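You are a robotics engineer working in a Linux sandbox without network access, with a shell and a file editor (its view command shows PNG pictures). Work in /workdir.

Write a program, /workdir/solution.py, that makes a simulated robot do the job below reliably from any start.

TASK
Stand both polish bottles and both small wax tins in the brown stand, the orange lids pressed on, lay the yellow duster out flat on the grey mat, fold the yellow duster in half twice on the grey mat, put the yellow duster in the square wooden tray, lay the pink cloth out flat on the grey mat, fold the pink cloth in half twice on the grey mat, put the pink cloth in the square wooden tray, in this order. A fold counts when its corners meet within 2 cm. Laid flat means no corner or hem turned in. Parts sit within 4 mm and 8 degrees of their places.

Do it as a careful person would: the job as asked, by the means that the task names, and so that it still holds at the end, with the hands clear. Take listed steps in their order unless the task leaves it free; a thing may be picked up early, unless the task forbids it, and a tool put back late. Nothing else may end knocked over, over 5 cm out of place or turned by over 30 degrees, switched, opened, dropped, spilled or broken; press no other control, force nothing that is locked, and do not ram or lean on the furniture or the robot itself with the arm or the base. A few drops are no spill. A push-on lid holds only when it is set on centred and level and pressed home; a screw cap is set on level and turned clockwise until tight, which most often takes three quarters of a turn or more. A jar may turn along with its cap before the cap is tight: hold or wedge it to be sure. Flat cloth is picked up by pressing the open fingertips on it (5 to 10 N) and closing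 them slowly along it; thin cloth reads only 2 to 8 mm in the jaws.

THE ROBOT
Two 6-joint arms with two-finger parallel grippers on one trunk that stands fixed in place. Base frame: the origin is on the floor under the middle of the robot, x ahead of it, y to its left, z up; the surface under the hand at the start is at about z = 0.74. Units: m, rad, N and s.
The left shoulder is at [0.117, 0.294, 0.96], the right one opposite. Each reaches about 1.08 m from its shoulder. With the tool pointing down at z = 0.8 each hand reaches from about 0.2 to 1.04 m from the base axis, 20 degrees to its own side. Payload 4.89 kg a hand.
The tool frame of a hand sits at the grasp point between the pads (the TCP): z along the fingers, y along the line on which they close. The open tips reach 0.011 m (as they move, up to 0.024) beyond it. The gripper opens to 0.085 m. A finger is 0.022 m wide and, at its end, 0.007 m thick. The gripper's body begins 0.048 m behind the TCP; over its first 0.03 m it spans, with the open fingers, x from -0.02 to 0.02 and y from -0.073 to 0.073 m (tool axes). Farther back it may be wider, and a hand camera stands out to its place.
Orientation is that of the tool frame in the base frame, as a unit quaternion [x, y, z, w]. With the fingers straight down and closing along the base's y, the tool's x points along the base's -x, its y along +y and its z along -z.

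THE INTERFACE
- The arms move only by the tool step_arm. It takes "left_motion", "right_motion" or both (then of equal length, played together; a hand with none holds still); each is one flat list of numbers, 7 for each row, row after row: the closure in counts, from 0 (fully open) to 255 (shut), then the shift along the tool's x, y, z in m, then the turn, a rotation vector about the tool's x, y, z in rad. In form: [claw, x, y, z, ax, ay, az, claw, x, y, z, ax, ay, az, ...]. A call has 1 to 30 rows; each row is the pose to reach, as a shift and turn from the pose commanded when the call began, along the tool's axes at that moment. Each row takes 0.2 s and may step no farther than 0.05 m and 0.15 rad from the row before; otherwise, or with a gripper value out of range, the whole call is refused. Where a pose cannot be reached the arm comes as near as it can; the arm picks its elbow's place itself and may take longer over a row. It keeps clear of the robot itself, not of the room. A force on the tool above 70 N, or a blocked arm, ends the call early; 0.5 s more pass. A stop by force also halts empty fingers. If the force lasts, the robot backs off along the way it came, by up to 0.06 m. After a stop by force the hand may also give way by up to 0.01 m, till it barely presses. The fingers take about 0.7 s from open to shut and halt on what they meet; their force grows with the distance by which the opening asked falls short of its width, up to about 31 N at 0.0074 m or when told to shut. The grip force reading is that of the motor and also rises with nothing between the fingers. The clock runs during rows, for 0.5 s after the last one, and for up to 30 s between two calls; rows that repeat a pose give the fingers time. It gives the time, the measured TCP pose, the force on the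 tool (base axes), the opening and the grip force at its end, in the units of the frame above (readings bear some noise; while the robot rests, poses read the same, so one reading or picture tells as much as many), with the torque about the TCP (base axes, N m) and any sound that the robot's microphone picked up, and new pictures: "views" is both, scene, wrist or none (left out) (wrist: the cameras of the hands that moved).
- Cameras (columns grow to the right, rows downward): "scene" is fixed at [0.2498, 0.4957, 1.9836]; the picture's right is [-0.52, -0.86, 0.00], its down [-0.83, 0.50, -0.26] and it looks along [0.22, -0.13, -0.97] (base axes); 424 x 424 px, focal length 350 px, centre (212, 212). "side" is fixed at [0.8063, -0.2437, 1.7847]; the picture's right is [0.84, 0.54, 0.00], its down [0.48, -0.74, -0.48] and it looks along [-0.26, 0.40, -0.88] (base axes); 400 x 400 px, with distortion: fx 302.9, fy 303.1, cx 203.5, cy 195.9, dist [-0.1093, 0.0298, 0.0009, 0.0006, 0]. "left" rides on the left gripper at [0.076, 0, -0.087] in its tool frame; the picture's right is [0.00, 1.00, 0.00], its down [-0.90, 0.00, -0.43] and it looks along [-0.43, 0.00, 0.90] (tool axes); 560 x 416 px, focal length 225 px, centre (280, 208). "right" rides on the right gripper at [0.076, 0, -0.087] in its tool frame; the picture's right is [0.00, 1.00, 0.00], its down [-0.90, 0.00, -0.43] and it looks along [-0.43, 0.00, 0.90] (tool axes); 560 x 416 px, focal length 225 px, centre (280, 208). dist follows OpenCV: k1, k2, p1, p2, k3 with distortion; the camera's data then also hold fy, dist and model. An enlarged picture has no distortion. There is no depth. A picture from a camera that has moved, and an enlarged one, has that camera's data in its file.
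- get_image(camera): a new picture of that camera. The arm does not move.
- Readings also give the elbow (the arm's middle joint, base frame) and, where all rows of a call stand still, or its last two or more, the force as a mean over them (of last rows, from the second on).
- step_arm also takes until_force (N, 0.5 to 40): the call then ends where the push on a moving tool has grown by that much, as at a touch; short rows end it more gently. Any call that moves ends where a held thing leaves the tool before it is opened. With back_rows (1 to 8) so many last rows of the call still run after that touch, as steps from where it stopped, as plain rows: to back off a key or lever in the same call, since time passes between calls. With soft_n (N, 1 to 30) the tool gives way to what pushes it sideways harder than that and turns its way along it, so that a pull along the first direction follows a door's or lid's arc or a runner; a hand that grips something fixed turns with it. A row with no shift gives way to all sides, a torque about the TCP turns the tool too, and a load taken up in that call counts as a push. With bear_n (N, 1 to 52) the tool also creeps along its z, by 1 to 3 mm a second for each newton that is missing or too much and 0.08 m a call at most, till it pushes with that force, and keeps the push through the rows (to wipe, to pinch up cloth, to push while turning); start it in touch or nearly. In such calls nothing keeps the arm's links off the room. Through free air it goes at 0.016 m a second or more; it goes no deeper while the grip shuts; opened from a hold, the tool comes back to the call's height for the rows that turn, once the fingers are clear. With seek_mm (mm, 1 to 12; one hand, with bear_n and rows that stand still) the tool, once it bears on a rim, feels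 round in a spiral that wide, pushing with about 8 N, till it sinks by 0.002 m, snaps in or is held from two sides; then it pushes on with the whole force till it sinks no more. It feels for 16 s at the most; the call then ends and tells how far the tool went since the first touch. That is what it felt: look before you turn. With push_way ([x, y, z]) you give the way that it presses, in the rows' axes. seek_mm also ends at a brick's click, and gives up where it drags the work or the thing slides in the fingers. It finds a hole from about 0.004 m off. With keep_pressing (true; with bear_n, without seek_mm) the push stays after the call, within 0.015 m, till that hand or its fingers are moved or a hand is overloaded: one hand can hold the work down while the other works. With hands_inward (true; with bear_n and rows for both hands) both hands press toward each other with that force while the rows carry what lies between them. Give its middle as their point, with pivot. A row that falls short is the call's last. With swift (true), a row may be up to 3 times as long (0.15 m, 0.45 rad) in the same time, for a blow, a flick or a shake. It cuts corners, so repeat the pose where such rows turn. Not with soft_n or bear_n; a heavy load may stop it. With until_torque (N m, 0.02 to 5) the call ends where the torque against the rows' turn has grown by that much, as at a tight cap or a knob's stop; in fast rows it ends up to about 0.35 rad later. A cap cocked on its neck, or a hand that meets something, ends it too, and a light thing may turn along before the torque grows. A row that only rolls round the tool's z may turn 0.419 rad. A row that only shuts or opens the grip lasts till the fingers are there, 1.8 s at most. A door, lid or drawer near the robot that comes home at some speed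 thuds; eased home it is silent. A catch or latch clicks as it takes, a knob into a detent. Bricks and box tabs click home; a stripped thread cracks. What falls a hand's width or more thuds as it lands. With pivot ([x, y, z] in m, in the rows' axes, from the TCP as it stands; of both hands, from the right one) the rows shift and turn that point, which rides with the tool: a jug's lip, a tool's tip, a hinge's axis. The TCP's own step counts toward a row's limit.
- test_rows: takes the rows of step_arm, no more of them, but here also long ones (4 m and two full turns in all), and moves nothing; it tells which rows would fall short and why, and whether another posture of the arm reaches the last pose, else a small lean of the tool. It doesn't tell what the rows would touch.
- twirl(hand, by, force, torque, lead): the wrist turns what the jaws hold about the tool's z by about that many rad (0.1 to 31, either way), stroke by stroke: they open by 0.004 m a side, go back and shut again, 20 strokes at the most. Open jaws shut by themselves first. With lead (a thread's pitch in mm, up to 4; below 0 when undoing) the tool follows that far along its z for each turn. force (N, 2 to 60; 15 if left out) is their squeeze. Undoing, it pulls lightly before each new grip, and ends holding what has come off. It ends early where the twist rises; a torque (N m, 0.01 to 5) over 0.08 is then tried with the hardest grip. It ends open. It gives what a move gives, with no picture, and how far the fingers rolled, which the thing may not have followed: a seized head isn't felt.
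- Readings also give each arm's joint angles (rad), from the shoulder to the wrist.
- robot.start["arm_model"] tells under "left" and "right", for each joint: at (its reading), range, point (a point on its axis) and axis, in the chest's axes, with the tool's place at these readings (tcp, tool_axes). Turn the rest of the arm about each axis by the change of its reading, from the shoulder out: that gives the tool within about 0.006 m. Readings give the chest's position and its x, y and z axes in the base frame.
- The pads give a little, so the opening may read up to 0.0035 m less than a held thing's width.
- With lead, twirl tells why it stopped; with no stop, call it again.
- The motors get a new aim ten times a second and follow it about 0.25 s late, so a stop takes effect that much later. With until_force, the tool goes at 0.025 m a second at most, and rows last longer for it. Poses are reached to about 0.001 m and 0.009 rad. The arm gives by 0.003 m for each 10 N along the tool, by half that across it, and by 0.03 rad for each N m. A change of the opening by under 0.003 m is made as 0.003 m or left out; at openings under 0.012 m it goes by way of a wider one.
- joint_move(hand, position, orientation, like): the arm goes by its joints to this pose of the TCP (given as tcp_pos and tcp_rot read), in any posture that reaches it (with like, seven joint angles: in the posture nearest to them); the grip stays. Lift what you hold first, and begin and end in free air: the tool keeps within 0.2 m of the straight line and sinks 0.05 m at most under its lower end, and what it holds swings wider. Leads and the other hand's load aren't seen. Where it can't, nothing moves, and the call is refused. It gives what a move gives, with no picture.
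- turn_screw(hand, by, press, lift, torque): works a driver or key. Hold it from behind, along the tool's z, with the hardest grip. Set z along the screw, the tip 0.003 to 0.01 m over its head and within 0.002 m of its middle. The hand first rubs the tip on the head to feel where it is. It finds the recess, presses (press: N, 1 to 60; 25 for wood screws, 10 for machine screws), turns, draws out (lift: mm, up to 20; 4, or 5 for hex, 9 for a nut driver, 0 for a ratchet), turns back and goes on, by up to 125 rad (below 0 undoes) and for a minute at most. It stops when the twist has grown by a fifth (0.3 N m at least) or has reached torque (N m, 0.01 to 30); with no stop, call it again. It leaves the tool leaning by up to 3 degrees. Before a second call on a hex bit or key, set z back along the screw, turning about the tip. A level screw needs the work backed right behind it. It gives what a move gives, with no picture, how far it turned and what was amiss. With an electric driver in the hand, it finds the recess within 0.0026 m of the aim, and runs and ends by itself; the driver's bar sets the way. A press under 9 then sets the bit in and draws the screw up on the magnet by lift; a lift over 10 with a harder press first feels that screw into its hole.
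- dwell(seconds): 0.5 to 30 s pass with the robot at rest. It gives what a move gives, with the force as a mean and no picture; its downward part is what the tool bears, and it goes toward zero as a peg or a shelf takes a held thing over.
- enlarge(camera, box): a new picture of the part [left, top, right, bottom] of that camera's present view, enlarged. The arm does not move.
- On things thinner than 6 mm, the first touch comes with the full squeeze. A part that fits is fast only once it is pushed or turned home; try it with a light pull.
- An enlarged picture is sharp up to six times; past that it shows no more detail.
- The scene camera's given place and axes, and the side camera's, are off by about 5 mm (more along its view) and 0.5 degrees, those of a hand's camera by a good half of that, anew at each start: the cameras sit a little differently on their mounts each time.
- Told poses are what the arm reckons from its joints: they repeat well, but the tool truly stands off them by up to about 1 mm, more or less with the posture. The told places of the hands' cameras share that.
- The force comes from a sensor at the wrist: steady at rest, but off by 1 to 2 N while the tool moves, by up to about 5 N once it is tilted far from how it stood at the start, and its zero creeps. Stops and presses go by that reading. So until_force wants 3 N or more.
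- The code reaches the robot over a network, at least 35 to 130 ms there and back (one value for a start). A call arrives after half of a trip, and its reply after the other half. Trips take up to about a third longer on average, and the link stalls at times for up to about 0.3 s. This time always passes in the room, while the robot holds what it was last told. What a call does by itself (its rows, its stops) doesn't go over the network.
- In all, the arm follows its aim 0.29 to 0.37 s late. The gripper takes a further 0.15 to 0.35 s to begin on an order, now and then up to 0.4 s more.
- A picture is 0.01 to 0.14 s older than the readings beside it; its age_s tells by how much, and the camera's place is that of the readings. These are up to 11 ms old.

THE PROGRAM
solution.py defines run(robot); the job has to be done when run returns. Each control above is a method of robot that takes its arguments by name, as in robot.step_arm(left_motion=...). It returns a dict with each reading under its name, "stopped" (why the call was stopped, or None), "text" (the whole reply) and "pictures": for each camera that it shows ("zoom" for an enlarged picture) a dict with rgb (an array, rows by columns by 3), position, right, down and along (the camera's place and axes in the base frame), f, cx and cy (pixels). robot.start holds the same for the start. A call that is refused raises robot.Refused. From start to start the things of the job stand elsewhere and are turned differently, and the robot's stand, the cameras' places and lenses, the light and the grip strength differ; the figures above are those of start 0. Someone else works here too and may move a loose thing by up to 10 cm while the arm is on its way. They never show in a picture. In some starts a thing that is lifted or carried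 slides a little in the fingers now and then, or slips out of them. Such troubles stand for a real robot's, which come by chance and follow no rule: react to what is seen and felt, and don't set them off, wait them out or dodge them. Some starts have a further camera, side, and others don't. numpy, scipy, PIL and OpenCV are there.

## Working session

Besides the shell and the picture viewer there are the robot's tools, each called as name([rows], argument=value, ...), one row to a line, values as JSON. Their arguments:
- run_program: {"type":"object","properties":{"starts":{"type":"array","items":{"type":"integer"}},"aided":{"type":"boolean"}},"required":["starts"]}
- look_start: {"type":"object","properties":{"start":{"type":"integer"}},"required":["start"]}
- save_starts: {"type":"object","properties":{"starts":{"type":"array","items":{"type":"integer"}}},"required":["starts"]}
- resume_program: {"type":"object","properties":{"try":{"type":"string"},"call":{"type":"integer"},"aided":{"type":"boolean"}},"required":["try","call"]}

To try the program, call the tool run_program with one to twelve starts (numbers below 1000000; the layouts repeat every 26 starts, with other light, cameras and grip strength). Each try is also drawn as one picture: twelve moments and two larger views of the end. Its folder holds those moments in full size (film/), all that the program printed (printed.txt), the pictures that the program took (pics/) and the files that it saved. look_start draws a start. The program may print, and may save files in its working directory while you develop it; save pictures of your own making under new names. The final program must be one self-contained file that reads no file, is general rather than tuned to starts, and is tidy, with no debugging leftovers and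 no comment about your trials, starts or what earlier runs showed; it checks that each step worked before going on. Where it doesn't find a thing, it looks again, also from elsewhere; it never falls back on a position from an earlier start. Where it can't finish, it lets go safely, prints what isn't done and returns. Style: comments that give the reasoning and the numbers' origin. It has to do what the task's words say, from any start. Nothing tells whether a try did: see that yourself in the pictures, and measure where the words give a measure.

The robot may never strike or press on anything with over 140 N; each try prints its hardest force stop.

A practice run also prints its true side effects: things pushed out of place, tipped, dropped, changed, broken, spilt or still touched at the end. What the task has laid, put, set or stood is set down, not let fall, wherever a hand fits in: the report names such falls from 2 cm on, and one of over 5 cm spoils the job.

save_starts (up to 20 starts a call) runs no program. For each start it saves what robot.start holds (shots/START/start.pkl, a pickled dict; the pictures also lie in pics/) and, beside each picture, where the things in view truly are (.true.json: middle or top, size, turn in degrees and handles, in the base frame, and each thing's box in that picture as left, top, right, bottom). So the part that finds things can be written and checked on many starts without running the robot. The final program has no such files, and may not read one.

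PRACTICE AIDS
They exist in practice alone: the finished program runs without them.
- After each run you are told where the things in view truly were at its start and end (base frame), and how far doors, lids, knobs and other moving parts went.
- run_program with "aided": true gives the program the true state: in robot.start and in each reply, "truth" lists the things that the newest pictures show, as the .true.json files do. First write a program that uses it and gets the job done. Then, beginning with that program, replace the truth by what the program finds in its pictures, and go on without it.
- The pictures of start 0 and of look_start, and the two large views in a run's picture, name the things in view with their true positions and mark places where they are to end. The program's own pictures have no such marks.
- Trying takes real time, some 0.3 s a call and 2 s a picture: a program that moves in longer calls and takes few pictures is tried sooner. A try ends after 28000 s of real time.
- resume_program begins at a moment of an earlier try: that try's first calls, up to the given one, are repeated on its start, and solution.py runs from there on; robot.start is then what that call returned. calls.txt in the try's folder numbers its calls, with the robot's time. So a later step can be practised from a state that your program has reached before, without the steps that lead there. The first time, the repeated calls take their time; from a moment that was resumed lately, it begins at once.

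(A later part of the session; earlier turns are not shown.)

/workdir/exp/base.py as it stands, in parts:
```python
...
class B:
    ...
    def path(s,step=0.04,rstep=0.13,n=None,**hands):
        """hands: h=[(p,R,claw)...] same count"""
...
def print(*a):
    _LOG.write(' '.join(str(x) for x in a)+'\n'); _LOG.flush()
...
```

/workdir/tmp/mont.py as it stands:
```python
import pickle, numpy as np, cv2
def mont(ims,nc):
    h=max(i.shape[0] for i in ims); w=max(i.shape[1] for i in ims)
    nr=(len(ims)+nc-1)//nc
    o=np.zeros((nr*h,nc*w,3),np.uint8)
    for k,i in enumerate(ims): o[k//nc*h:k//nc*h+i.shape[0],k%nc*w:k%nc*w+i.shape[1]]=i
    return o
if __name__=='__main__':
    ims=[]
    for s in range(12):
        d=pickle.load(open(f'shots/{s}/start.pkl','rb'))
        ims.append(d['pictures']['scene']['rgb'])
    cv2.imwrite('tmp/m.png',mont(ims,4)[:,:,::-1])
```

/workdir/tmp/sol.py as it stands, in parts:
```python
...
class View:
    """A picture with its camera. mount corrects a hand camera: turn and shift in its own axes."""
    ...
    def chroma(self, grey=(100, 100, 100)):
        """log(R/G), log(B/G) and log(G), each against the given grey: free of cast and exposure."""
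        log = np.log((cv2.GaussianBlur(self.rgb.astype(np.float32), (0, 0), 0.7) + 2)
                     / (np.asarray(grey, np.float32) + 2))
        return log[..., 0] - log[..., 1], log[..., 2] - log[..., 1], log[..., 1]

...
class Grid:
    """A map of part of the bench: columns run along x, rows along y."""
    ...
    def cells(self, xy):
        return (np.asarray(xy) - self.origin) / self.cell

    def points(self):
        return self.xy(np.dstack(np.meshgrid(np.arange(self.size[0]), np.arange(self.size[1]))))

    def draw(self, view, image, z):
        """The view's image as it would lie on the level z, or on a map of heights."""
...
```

run_program(starts=[0,2,4,6,19,7], aided=true)

```text
start 0: the program ran to its end; ended at 53 s after 47 calls; force stops 0; side effects: none; picture: runs/008_start0/film.png
truly, at the start (base frame, m): small wax tin middle [0.389, 0.098, 0.758], turned -119.0 degrees; polish bottle middle [0.403, 0.02, 0.783], turned -70.0 degrees; small wax tin middle [0.46, -0.109, 0.758], turned 14.0 degrees; polish bottle middle [0.405, -0.044, 0.783], turned 100.0 degrees; orange tin lid middle [0.504, -0.019, 0.747], turned 24.0 degrees; orange tin lid middle [0.488, 0.121, 0.747], turned 47.0 degrees; yellow duster middle [0.484, 0.774, 0.757], its own corners [[0.518, 0.657, 0.745], [0.52, 0.746, 0.741], [0.417, 0.857, 0.769], [0.557, 0.741, 0.741]], 23% lying open; grey mat top [0.605, 0.405, 0.742], turned -90.0 degrees; cloth tray top [0.791, -0.004, 0.747], turned -91.0 degrees; pink cloth middle [0.738, 0.828, 0.761], its own corners [[0.747, 0.925, 0.741], [0.729, 0.854, 0.741], [0.682, 0.793, 0.783], [0.725, 0.887, 0.741]], 23% lying open; brown polish stand middle [0.59, -0.006, 0.755], turned -90.0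 degrees; square wooden tray middle [0.791, -0.004, 0.757], turned -91.0 degrees
truly, at the end (base frame, m): small wax tin middle [0.389, 0.098, 0.758], turned -119.0 degrees; polish bottle middle [0.403, 0.02, 0.783], turned -70.0 degrees; small wax tin middle [0.46, -0.109, 0.758], turned 14.0 degrees; polish bottle middle [0.405, -0.044, 0.783], turned 100.0 degrees; orange tin lid middle [0.504, -0.019, 0.747], turned 24.0 degrees; orange tin lid middle [0.488, 0.121, 0.747], turned 47.0 degrees; yellow duster middle [0.484, 0.774, 0.757], its own corners [[0.518, 0.657, 0.745], [0.52, 0.746, 0.741], [0.417, 0.857, 0.769], [0.557, 0.741, 0.741]], 23% lying open; grey mat top [0.605, 0.405, 0.742], turned -90.0 degrees; cloth tray top [0.791, -0.004, 0.747], turned -91.0 degrees; pink cloth middle [0.738, 0.828, 0.761], its own corners [[0.747, 0.925, 0.741], [0.729, 0.854, 0.741], [0.682, 0.793, 0.783], [0.725, 0.887, 0.741]], 23% lying open; square wooden tray middle [0.791, -0.004, 0.757], turned -91.0 degrees; brown polish stand middle [0.59, -0.006, 0.755], turned -90.0 degrees

start 2: the program ran to its end; ended at 57 s after 47 calls; force stops 0; side effects: none; picture: runs/008_start2/film.png
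truly, at the start (base frame, m): small wax tin middle [0.302, -0.018, 0.758], turned -65.0 degrees; polish bottle middle [0.431, 0.201, 0.783], turned 89.0 degrees; small wax tin middle [0.421, -0.043, 0.758], turned 47.0 degrees; polish bottle middle [0.447, 0.033, 0.783], turned 118.0 degrees; orange tin lid middle [0.355, 0.215, 0.747], turned -59.0 degrees; orange tin lid middle [0.371, 0.124, 0.747], turned 146.0 degrees; yellow duster middle [0.408, 0.911, 0.761], its own corners [[0.447, 0.8, 0.747], [0.44, 0.892, 0.741], [0.396, 1.058, 0.753], [0.431, 0.835, 0.768]], 24% lying open; grey mat top [0.555, 0.505, 0.742], turned -90.0 degrees; cloth tray top [0.736, 0.096, 0.747], turned -96.0 degrees; pink cloth middle [0.63, 0.925, 0.757], its own corners [[0.614, 1.04, 0.741], [0.61, 0.925, 0.741], [0.638, 0.772, 0.741], [0.559, 0.98, 0.746]], 32% lying open; brown polish stand middle [0.54, 0.094, 0.755], turned -90.0 degrees
truly, at the end (base frame, m): small wax tin middle [0.302, -0.018, 0.758], turned -65.0 degrees; polish bottle middle [0.431, 0.201, 0.783], turned 89.0 degrees; small wax tin middle [0.421, -0.043, 0.758], turned 47.0 degrees; polish bottle middle [0.447, 0.033, 0.783], turned 118.0 degrees; orange tin lid middle [0.355, 0.215, 0.747], turned -59.0 degrees; orange tin lid middle [0.371, 0.124, 0.747], turned 146.0 degrees; yellow duster middle [0.408, 0.911, 0.761], its own corners [[0.447, 0.8, 0.747], [0.44, 0.892, 0.741], [0.396, 1.058, 0.753], [0.431, 0.835, 0.768]], 24% lying open; grey mat top [0.555, 0.505, 0.742], turned -90.0 degrees; cloth tray top [0.736, 0.096, 0.747], turned -96.0 degrees; pink cloth middle [0.63, 0.925, 0.757], its own corners [[0.614, 1.04, 0.741], [0.61, 0.925, 0.741], [0.638, 0.772, 0.741], [0.559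, 0.98, 0.746]], 32% lying open; square wooden tray middle [0.736, 0.096, 0.757], turned -96.0 degrees; brown polish stand middle [0.54, 0.094, 0.755], turned -90.0 degrees

start 4: the program ran to its end; ended at 56 s after 47 calls; force stops 0; side effects: none; picture: runs/008_start4/film.png
truly, at the start (base frame, m): small wax tin middle [0.603, -0.519, 0.758], turned -146.0 degrees; polish bottle middle [0.615, -0.437, 0.783], turned -141.0 degrees; small wax tin middle [0.684, -0.509, 0.758], turned 162.0 degrees; polish bottle middle [0.767, -0.455, 0.783], turned 123.0 degrees; orange tin lid middle [0.61, -0.313, 0.747], turned 65.0 degrees; orange tin lid middle [0.751, -0.331, 0.747], turned 87.0 degrees; yellow duster middle [0.75, 0.447, 0.761], its own corners [[0.77, 0.332, 0.741], [0.776, 0.414, 0.741], [0.716, 0.541, 0.757], [0.744, 0.373, 0.752]], 19% lying open; grey mat top [0.855, 0.005, 0.742], turned -90.0 degrees; cloth tray top [1.027, -0.394, 0.747], turned -89.0 degrees; pink cloth middle [0.995, 0.378, 0.759], its own corners [[1.006, 0.479, 0.741], [0.982, 0.394, 0.741], [0.96, 0.345, 0.783], [0.971, 0.466, 0.741]], 26% lying open; brown polish stand middle [0.84, -0.406, 0.755], turned -90.0 degrees
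truly, at the end (base frame, m): small wax tin middle [0.603, -0.519, 0.758], turned -146.0 degrees; polish bottle middle [0.615, -0.437, 0.783], turned -141.0 degrees; small wax tin middle [0.684, -0.509, 0.758], turned 162.0 degrees; polish bottle middle [0.767, -0.455, 0.783], turned 123.0 degrees; orange tin lid middle [0.61, -0.313, 0.747], turned 65.0 degrees; orange tin lid middle [0.751, -0.331, 0.747], turned 87.0 degrees; yellow duster middle [0.75, 0.447, 0.761], its own corners [[0.77, 0.332, 0.741], [0.776, 0.414, 0.741], [0.716, 0.541, 0.757], [0.744, 0.373, 0.752]], 19% lying open; grey mat top [0.855, 0.005, 0.742], turned -90.0 degrees; cloth tray top [1.027, -0.394, 0.747], turned -89.0 degrees; pink cloth middle [0.995, 0.378, 0.759], its own corners [[1.006, 0.479, 0.741], [0.982, 0.394, 0.741], [0.96, 0.345, 0.783], [0.971, 0.466, 0.741]], 26% lying open; brown polish stand middle [0.84, -0.406, 0.755], turned -90.0 degrees; square wooden tray middle [1.027, -0.394, 0.757], turned -89.0 degrees

start 6: the program ran to its end; ended at 52 s after 47 calls; force stops 0; side effects: none; picture: runs/008_start6/film.png
truly, at the start (base frame, m): small wax tin middle [0.603, 0.023, 0.758], turned 48.0 degrees; polish bottle middle [0.512, -0.097, 0.783], turned -117.0 degrees; small wax tin middle [0.588, -0.115, 0.758], turned 89.0 degrees; polish bottle middle [0.476, -0.011, 0.783], turned -2.0 degrees; orange tin lid middle [0.44, 0.086, 0.747], turned 97.0 degrees; orange tin lid middle [0.549, 0.114, 0.747], turned 114.0 degrees; yellow duster middle [0.593, 0.851, 0.765], its own corners [[0.639, 0.738, 0.752], [0.639, 0.828, 0.741], [0.526, 0.92, 0.741], [0.595, 0.764, 0.772]], 16% lying open; grey mat top [0.705, 0.405,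 0.742], turned -90.0 degrees; cloth tray top [0.894, -0.032, 0.747], turned -89.0 degrees; pink cloth middle [0.801, 0.846, 0.761], its own corners [[0.807, 0.952, 0.741], [0.797, 0.85, 0.741], [0.762, 0.797, 0.784], [0.736, 0.91, 0.745]], 26% lying open; brown polish stand middle [0.69, -0.006, 0.755], turned -90.0 degrees
truly, at the end (base frame, m): small wax tin middle [0.603, 0.023, 0.758], turned 48.0 degrees; polish bottle middle [0.512, -0.097, 0.783], turned -117.0 degrees; small wax tin middle [0.588, -0.115, 0.758], turned 89.0 degrees; polish bottle middle [0.476, -0.011, 0.783], turned -2.0 degrees; orange tin lid middle [0.44, 0.086, 0.747], turned 97.0 degrees; orange tin lid middle [0.549, 0.114, 0.747], turned 114.0 degrees; yellow duster middle [0.593, 0.851, 0.765], its own corners [[0.639, 0.738, 0.752], [0.639, 0.828, 0.741], [0.526, 0.92, 0.741], [0.595, 0.764, 0.772]], 16% lying open; grey mat top [0.705, 0.405, 0.742], turned -90.0 degrees; cloth tray top [0.894, -0.032, 0.747], turned -89.0 degrees; pink cloth middle [0.801, 0.846, 0.761], its own corners [[0.807, 0.952, 0.741], [0.797, 0.85, 0.741], [0.762, 0.797, 0.784], [0.736, 0.91, 0.745]], 26% lying open; square wooden tray middle [0.894, -0.032, 0.757], turned -89.0 degrees; brown polish stand middle [0.69, -0.006, 0.755], turned -90.0 degrees

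start 19: the program ran to its end; ended at 55 s after 47 calls; force stops 0; side effects: none; picture: runs/008_start19/film.png
truly, at the start (base frame, m): small wax tin middle [0.307, -0.107, 0.758], turned 38.0 degrees; polish bottle middle [0.353, -0.181, 0.783], turned 8.0 degrees; small wax tin middle [0.303, -0.025, 0.758], turned -10.0 degrees; polish bottle middle [0.387, -0.011, 0.783], turned -155.0 degrees; orange tin lid middle [0.255, 0.054, 0.747], turned -82.0 degrees; orange tin lid middle [0.355, 0.065, 0.747], turned -6.0 degrees; yellow duster middle [0.377, 0.779, 0.766], its own corners [[0.436, 0.68, 0.741], [0.425, 0.749, 0.741], [0.299, 0.865, 0.741], [0.407, 0.735, 0.772]], 17% lying open; grey mat top [0.505, 0.355, 0.742], turned -90.0 degrees; cloth tray top [0.687, -0.065, 0.747], turned -93.0 degrees; pink cloth middle [0.626, 0.805, 0.758], its own corners [[0.598, 0.891, 0.741], [0.598, 0.831, 0.741], [0.648, 0.649, 0.763], [0.551, 0.865, 0.742]], 30% lying open; brown polish stand middle [0.49, -0.056, 0.755], turned -90.0 degrees; square wooden tray middle [0.687, -0.065, 0.757], turned -93.0 degrees
truly, at the end (base frame, m): small wax tin middle [0.307, -0.107, 0.758], turned 38.0 degrees; polish bottle middle [0.353, -0.181, 0.783], turned 8.0 degrees; small wax tin middle [0.303, -0.025, 0.758], turned -10.0 degrees; polish bottle middle [0.387, -0.011, 0.783], turned -155.0 degrees; orange tin lid middle [0.255, 0.054, 0.747], turned -82.0 degrees; orange tin lid middle [0.355, 0.065, 0.747], turned -6.0 degrees; yellow duster middle [0.377, 0.779, 0.766], its own corners [[0.436, 0.68, 0.741], [0.425, 0.749, 0.741], [0.299, 0.865, 0.741], [0.407, 0.735, 0.772]], 17% lying open; grey mat top [0.505, 0.355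, 0.742], turned -90.0 degrees; cloth tray top [0.687, -0.065, 0.747], turned -93.0 degrees; pink cloth middle [0.626, 0.805, 0.758], its own corners [[0.598, 0.891, 0.741], [0.598, 0.831, 0.741], [0.648, 0.649, 0.763], [0.551, 0.865, 0.742]], 30% lying open; square wooden tray middle [0.687, -0.065, 0.757], turned -93.0 degrees; brown polish stand middle [0.49, -0.056, 0.755], turned -90.0 degrees

start 7: the program ran to its end; ended at 56 s after 47 calls; force stops 0; side effects: none; picture: runs/008_start7/film.png
truly, at the start (base frame, m): small wax tin middle [0.45, -0.382, 0.758], turned -83.0 degrees; polish bottle middle [0.452, -0.454, 0.783], turned -134.0 degrees; small wax tin middle [0.537, -0.423, 0.758], turned -38.0 degrees; polish bottle middle [0.537, -0.301, 0.783], turned 8.0 degrees; orange tin lid middle [0.409, -0.283, 0.747], turned 174.0 degrees; orange tin lid middle [0.506, -0.524, 0.747], turned -77.0 degrees; yellow duster middle [0.509, 0.414, 0.761], its own corners [[0.48, 0.311, 0.741], [0.542, 0.38, 0.741], [0.491, 0.513, 0.774], [0.463, 0.331, 0.741]], 18% lying open; grey mat top [0.655, 0.005, 0.742], turned -90.0 degrees; cloth tray top [0.836, -0.401, 0.747], turned -89.0 degrees; pink cloth middle [0.767, 0.444, 0.759], its own corners [[0.737, 0.523, 0.741], [0.754, 0.45, 0.741], [0.733, 0.389, 0.78], [0.72, 0.513, 0.741]], 24% lying open; brown polish stand middle [0.64, -0.406, 0.755], turned -90.0 degrees; square wooden tray middle [0.836, -0.401, 0.757], turned -89.0 degrees
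truly, at the end (base frame, m): small wax tin middle [0.45, -0.382, 0.758], turned -83.0 degrees; polish bottle middle [0.452, -0.454, 0.783], turned -134.0 degrees; small wax tin middle [0.537, -0.423, 0.758], turned -38.0 degrees; polish bottle middle [0.537, -0.301, 0.783], turned 8.0 degrees; orange tin lid middle [0.409, -0.283, 0.747], turned 174.0 degrees; orange tin lid middle [0.506, -0.524, 0.747], turned -77.0 degrees; yellow duster middle [0.509, 0.414, 0.761], its own corners [[0.48, 0.311, 0.741], [0.542, 0.38, 0.741], [0.491, 0.513, 0.774], [0.463, 0.331, 0.741]], 18% lying open; grey mat top [0.655, 0.005, 0.742], turned -90.0 degrees; cloth tray top [0.836, -0.401, 0.747], turned -89.0 degrees; pink cloth middle [0.767, 0.444, 0.759], its own corners [[0.737, 0.523, 0.741], [0.754, 0.45, 0.741], [0.733, 0.389, 0.78], [0.72, 0.513, 0.741]], 24% lying open; square wooden tray middle [0.836, -0.401, 0.757], turned -89.0 degrees; brown polish stand middle [0.64, -0.406, 0.755], turned -90.0 degrees
```

```bash
cd /workdir; for s in 0 2 4 6 19 7; do echo == $s; grep -v '^left_\|^right_\|^chest\|^time\|joints' runs/008_start$s/log.txt | cut -c1-260; done; grep -A30 surveyed runs/008_start0/log.txt | head -30
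```

```text
== 0
mat [0.612 0.402] 0.09956324919489504
mount [-2.6438  4.0813  2.3837 -2.2781 -0.1042 10.44  ] 831 0.003003690826892974 0.00012021942252066209
mat [0.604 0.406] 0.1269540762476642
mount [-3.5124  4.3248  4.3264  1.1445 -0.6268 -4.1626] 803 0.0016746347844600329 0.00019304289821550635
surveyed 38.4 64.04009819030762 [0.604 0.406] [{'name': 'grey mat', 'top': [0.605, 0.405, 0.742], 'size': [0.5, 0.55], 'yaw': -90.0}] {'left': array([86., 90., 92.]), 'right': array([ 97., 102., 107.])}
enlarge truth True
enlarge truth True
enlarge truth True
enlarge truth True
enlarge truth True
enlarge truth True
end 52.5 94.3871636390686
== 2
mat [0.552 0.506] 0.11197388627146947
mount [ 4.7747  0.9739  1.3496  2.3034  1.1362 -3.7117] 761 0.0015400755465030669 0.00012616461223707853
mat [0.556 0.506] 0.11863557072996184
mount [-2.4115  2.7501  2.8095 -1.191   0.9774  2.4604] 1106 0.0014609755128621726 0.00021794965392604726
surveyed 40.9 69.43608260154724 [0.556 0.506] [{'name': 'grey mat', 'top': [0.555, 0.505, 0.742], 'size': [0.5, 0.55], 'yaw': -90.0}] {'left': array([76., 79., 82.]), 'right': array([94., 96., 95.])}
enlarge truth True
enlarge truth True
enlarge truth True
enlarge truth True
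enlarge truth True
enlarge truth True
end 56.4 99.13692307472229
== 4
mat [0.856 0.01 ] 0.11539168030251074
mount [ 6.103   4.1238 -7.9384 -0.1498 -1.2975 -0.09  ] 682 0.0008604920983315278 0.00019831829305833049
mat [0.856 0.006] 0.10535643482936248
mount [-0.2447  1.2998 -0.6713 -0.5148 -2.1786  2.0473] 654 0.00129424833655363 0.00013325182967069762
surveyed 40.9 68.45577144622803 [0.856 0.006] [{'name': 'grey mat', 'top': [0.855, 0.005, 0.742], 'size': [0.5, 0.55], 'yaw': -90.0}] {'left': array([101., 103., 100.]), 'right': array([106., 100.,  93.])}
enlarge truth True
enlarge truth True
enlarge truth True
enlarge truth True
enlarge truth True
enlarge truth True
end 55.7 97.9932770729065
== 6
mat [0.708 0.406] 0.10982839569790673
mount [-0.9207  1.5381 -1.1285 -0.8167  0.4678 -2.0851] 750 0.0008804952800273713 0.00019564674253652603
mat [0.708 0.406] 0.11919816577707538
mount [-5.2685  2.6287  1.0843 -1.7944  2.2363 -1.213 ] 673 0.0015538294851779044 0.0002596361074030662
surveyed 37.8 64.51712322235107 [0.708 0.406] [{'name': 'grey mat', 'top': [0.705, 0.405, 0.742], 'size': [0.5, 0.55], 'yaw': -90.0}] {'left': array([98., 99., 97.]), 'right': array([100., 100.,  97.])}
enlarge truth True
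enlarge truth True
enlarge truth True
enlarge truth True
enlarge truth True
enlarge truth True
end 51.8 95.6327133178711
== 19
mat [0.516 0.358] 0.10259244884850112
mount [ 4.8413  0.6227  1.4862  0.9291 -0.8816 -1.2414] 773 0.0005452884435653282 0.0002636838719347889
mat [0.508 0.354] 0.09835022399747038
mount [ 0.73   -0.0757 -0.7276 -1.4904 -0.2905 -1.6354] 694 0.0009433111399411997 0.0003154477046348747
surveyed 39.5 65.11239314079285 [0.508 0.354] [{'name': 'grey mat', 'top': [0.505, 0.355, 0.742], 'size': [0.5, 0.55], 'yaw': -90.0}] {'left': array([99., 96., 90.]), 'right': array([98., 88., 81.])}
enlarge truth True
enlarge truth True
enlarge truth True
enlarge truth True
enlarge truth True
enlarge truth True
end 54.8 95.48659801483154
== 7
mat [0.648 0.006] 0.11628756147001232
mount [-5.4097 -1.0323  6.6146 -0.4095 -0.5031  0.7652] 747 0.0013613180816175047 0.00012134680158901179
mat [0.656 0.002] 0.10936096424364862
mount [ 2.7661  3.2606 -2.611  -0.1853 -2.6843  0.5438] 729 0.0011100755542517299 0.00034483322073819433
surveyed 40.8 68.8327808380127 [0.656 0.002] [{'name': 'grey mat', 'top': [0.655, 0.005, 0.742], 'size': [0.5, 0.55], 'yaw': -90.0}] {'left': array([104., 103., 100.]), 'right': array([103., 102., 100.])}
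enlarge truth True
enlarge truth True
enlarge truth True
enlarge truth True
enlarge truth True
enlarge truth True
end 56.2 100.95967674255371
surveyed 38.4 64.04009819030762 [0.604 0.406] [{'name': 'grey mat', 'top': [0.605, 0.405, 0.742], 'size': [0.5, 0.55], 'yaw': -90.0}] {'left': array([86., 90., 92.]), 'right': array([ 97., 102., 107.])}
time: 38.4
left_tcp_pos: [0.5534, 0.7658, 1.0505]
left_tcp_rot: [-0.407, 0.914, 0.0, 0.003]
left_wrist_force: [0.0, 0.2, 0.4]
left_mean force: [-0.09, 0.12, 0.61]
left_ft_torque: [-0.02, 0.01, 0.01]
left_finger_gap: 0.0851
left_grip_force: 0.1
left_joint angles: [-0.836, 0.243, 0.0, 1.534, 1.784, 1.569, 0.002]
left_elbow: [0.1339, 0.4909, 1.3731]
right_tcp_pos: [0.5312, 0.2383, 0.9746]
right_tcp_rot: [-0.39, 0.921, 0.002, 0.002]
right_wrist_force: [0.0, 0.0, -0.1]
right_mean force: [0.03, -0.62, -0.22]
right_ft_torque: [0.0, 0.0, 0.0]
right_finger_gap: 0.0851
right_grip_force: 0.1
right_joint angles: [0.782, 0.808, 0.0, 0.859, 1.672, 1.569, -0.017]
right_elbow: [0.2731, -0.199, 1.2539]
right joints allow a turn about the tool's z of: [2.967, -2.967]
chest position: [0.0001, 0.0, 0.9599]
chest axes: [[1.0, 0.0, 0.0], [0.0, 1.0, 0.0], [0.0, 0.0, 1.0]]
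enlarge truth True
enlarge truth True
enlarge truth True
enlarge truth True
enlarge truth True
enlarge truth True
end 52.5 94.3871636390686
```

```bash
cd /workdir
cat > tmp/v8.py <<'EOF'
import sys,pickle; sys.path.insert(0,'tmp')
import cv2, numpy as np
from mont import mont
ims=[]
for s in (0,4):
    d=pickle.load(open(f'runs/008_start{s}/rigid.pkl','rb'))
    for i in (0,2,4):
        ims.append(d['out'][i][1]['rgb'][:,:,::-1])
        print(d['out'][i][1]['rgb'].shape,d['out'][i][1]['f'])
cv2.imwrite('tmp/m.png',mont(ims,3))
print(d['out'][2][2])
EOF
python3 tmp/v8.py
```

```text
(416, 560, 3) 393.7
(416, 560, 3) 374.8
(416, 560, 3) 407.4
(416, 560, 3) 390.5
(416, 560, 3) 376.3
(416, 560, 3) 461.6
[{'name': 'small wax tin', 'centre': [0.603, -0.519, 0.758], 'size': [0.047, 0.047, 0.036], 'yaw': -146.0, 'tilt': 0, 'foot_top_z': [0.74, 0.776]}, {'name': 'polish bottle', 'centre': [0.615, -0.437, 0.783], 'size': [0.034, 0.034, 0.087], 'yaw': -141.0, 'tilt': 0, 'foot_top_z': [0.74, 0.827]}, {'name': 'small wax tin', 'centre': [0.684, -0.509, 0.758], 'size': [0.047, 0.047, 0.036], 'yaw': 162.0, 'tilt': 0, 'foot_top_z': [0.74, 0.776]}, {'name': 'polish bottle', 'centre': [0.767, -0.455, 0.783], 'size': [0.034, 0.034, 0.087], 'yaw': 123.0, 'tilt': 0, 'foot_top_z': [0.74, 0.827]}, {'name': 'orange tin lid', 'centre': [0.61, -0.313, 0.747], 'size': [0.052, 0.052, 0.014], 'yaw': 65.0, 'tilt': 0, 'foot_top_z': [0.74, 0.753]}, {'name': 'orange tin lid', 'centre': [0.751, -0.331, 0.747], 'size': [0.052, 0.052, 0.014], 'yaw': 87.0, 'tilt': 0, 'foot_top_z': [0.74, 0.753]}, {'name': 'yellow duster', 'centre': [0.75, 0.447, 0.761], 'corners': [[0.699, 0.366, 0.741], [0.77, 0.332, 0.741], [0.809, 0.508, 0.768], [0.716, 0.541, 0.757]], 'top_z': 0.806, 'own_corners': [[0.77, 0.332, 0.741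], [0.776, 0.414, 0.741], [0.716, 0.541, 0.757], [0.744, 0.373, 0.752]], 'lies_open': 0.19}, {'name': 'grey mat', 'top': [0.855, 0.005, 0.742], 'size': [0.5, 0.55], 'yaw': -90.0}, {'name': 'cloth tray', 'top': [1.027, -0.394, 0.747], 'size': [0.236, 0.231], 'yaw': -89.0}, {'name': 'pink cloth', 'centre': [0.995, 0.378, 0.759], 'corners': [[0.894, 0.307, 0.744], [0.989, 0.283, 0.744], [1.07, 0.421, 0.769], [1.006, 0.479, 0.741]], 'top_z': 0.806, 'own_corners': [[1.006, 0.479, 0.741], [0.982, 0.394, 0.741], [0.96, 0.345, 0.783], [0.971, 0.466, 0.741]], 'lies_open': 0.26}, {'name': 'brown polish stand', 'centre': [0.84, -0.406, 0.755], 'size': [0.252, 0.066, 0.03], 'yaw': -90.0, 'tilt': 0, 'foot_top_z': [0.74, 0.77]}, {'name': 'square wooden tray', 'centre': [1.027, -0.394, 0.757], 'size': [0.25, 0.245, 0.035], 'yaw': -89.0, 'tilt': 0, 'foot_top_z': [0.74, 0.775]}]
```

View /workdir/tmp/m.png

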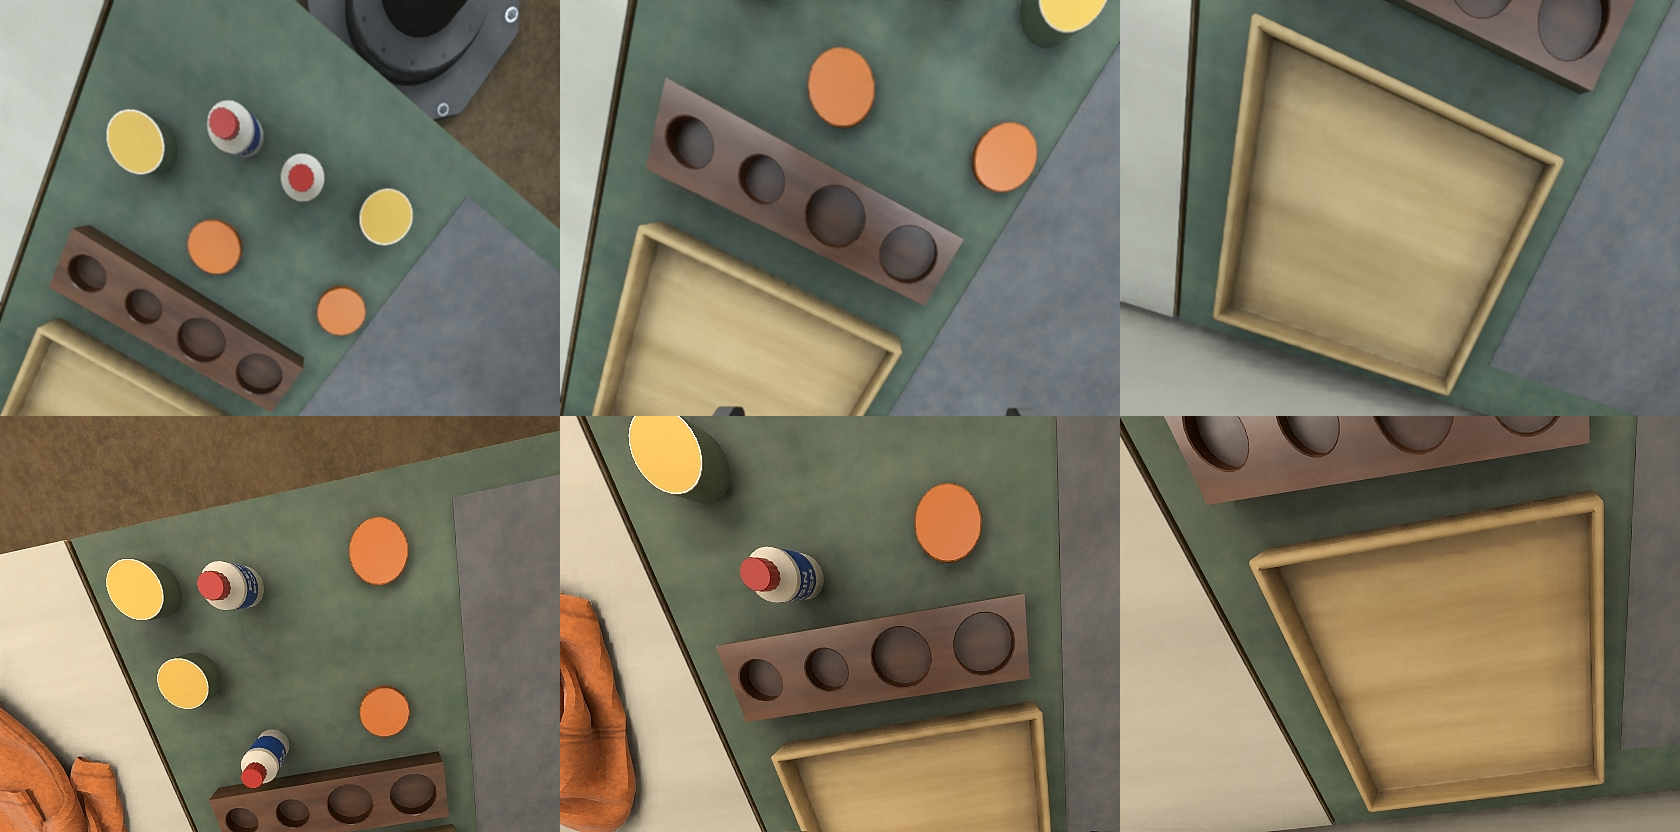

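```bash
cd /workdir && cat > tmp/v8.py <<'EOF'
import sys,pickle; sys.path.insert(0,'tmp')
import cv2, numpy as np
from mont import mont
from sol import *
ims=[]
for s in (0,2,4,6,19,7):
    d=pickle.load(open(f'runs/008_start{s}/rigid.pkl','rb'))
    tr={}
    for t in d['truth']: tr.setdefault(t['name'],[]).append(t)
    st=np.array(tr['brown polish stand'][0]['centre'])
    g=Grid(st,np.array([0.05,0.14]),0.0004)
    for i in (2,3):
        v=View(d['out'][i][1],d['mount']['right'])
        im=g.draw(v,v.rgb,0.770)[:,:,::-1].copy()
        cv2.rectangle(im,tuple(np.round(g.cells(st[:2]-[.033,.126])).astype(int)),tuple(np.round(g.cells(st[:2]+[.033,.126])).astype(int)),(0,255,0),1)
        if i==2: ims.append(im)
    # accuracy on discs
    errs=[]
    for i in (0,1):
        v=View(d['out'][i][1],d['mount']['right'])
        r,b,vv=v.chroma(d['grey']['right'])
        for name,z,m in (('small wax tin',0.776,(b<-0.35)&(vv>0.35)&(r<0.35)),('orange tin lid',0.7535,(r>0.3)&(b<-0.2)&(vv>-0.1))):
            for t in tr[name]:
                gg=Grid(t['centre'],0.035,0.0003)
                mm=gg.draw(v,m.astype('f4'),z)
                c=(gg.points()*mm[...,None]).sum((0,1))/mm.sum()
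                errs.append([*((c-t['centre'][:2])*1000),2*np.sqrt(mm.sum()/np.pi)*.3])
    print(s,np.round(errs,1).tolist())
cv2.imwrite('tmp/m.png',mont(ims,6))
EOF
python3 tmp/v8.py
```

```text
0 [[-0.8, 0.1, 43.7], [-1.0, 0.3, 43.7], [-0.4, 0.2, 50.7], [-1.0, 0.0, 51.0], [-0.9, 0.8, 44.4], [-1.0, 0.7, 44.4], [-0.4, 0.4, 51.5], [-1.0, 0.2, 51.3]]
2 [[nan, nan, 0.0], [0.0, -1.0, 43.7], [-0.3, -0.2, 50.8], [-0.6, -0.6, 50.8], [-0.7, 0.4, 44.4], [0.0, -0.4, 44.0], [-0.5, -0.2, 50.8], [-0.4, -0.7, 51.1]]
4 [[-0.5, -0.3, 44.0], [-0.1, -0.5, 44.0], [-1.0, -0.2, 50.3], [-1.1, 0.0, 50.0], [-0.6, 0.0, 43.9], [-0.1, -0.1, 44.1], [-1.0, -0.2, 50.4], [-1.1, 0.0, 50.2]]
6 [[-0.9, 0.5, 44.4], [-0.7, -0.0, 44.1], [-1.6, 1.0, 49.8], [-1.4, 0.4, 50.4], [-0.9, 1.0, 44.4], [-1.0, 0.3, 44.4], [-1.8, 1.3, 49.8], [-1.6, 0.6, 50.2]]
19 [[0.1, 0.9, 43.4], [0.5, 0.6, 44.1], [0.1, 1.1, 50.7], [0.2, 0.3, 50.9], [0.3, 0.4, 43.6], [0.4, 0.7, 43.0], [0.3, 0.6, 51.2], [0.2, -0.1, 51.5]]
7 [[0.4, -0.9, 43.5], [0.0, -1.0, 44.5], [0.1, -0.6, 50.6], [-0.5, -1.1, 50.5], [-0.0, -0.2, 43.2], [-0.3, -0.5, 44.3], [-0.2, 0.1, 50.4], [-0.8, -0.6, 50.9]]/workdir/tmp/v8.py:26: RuntimeWarning: invalid value encountered in divide
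  c=(gg.points()*mm[...,None]).sum((0,1))/mm.sum()
```

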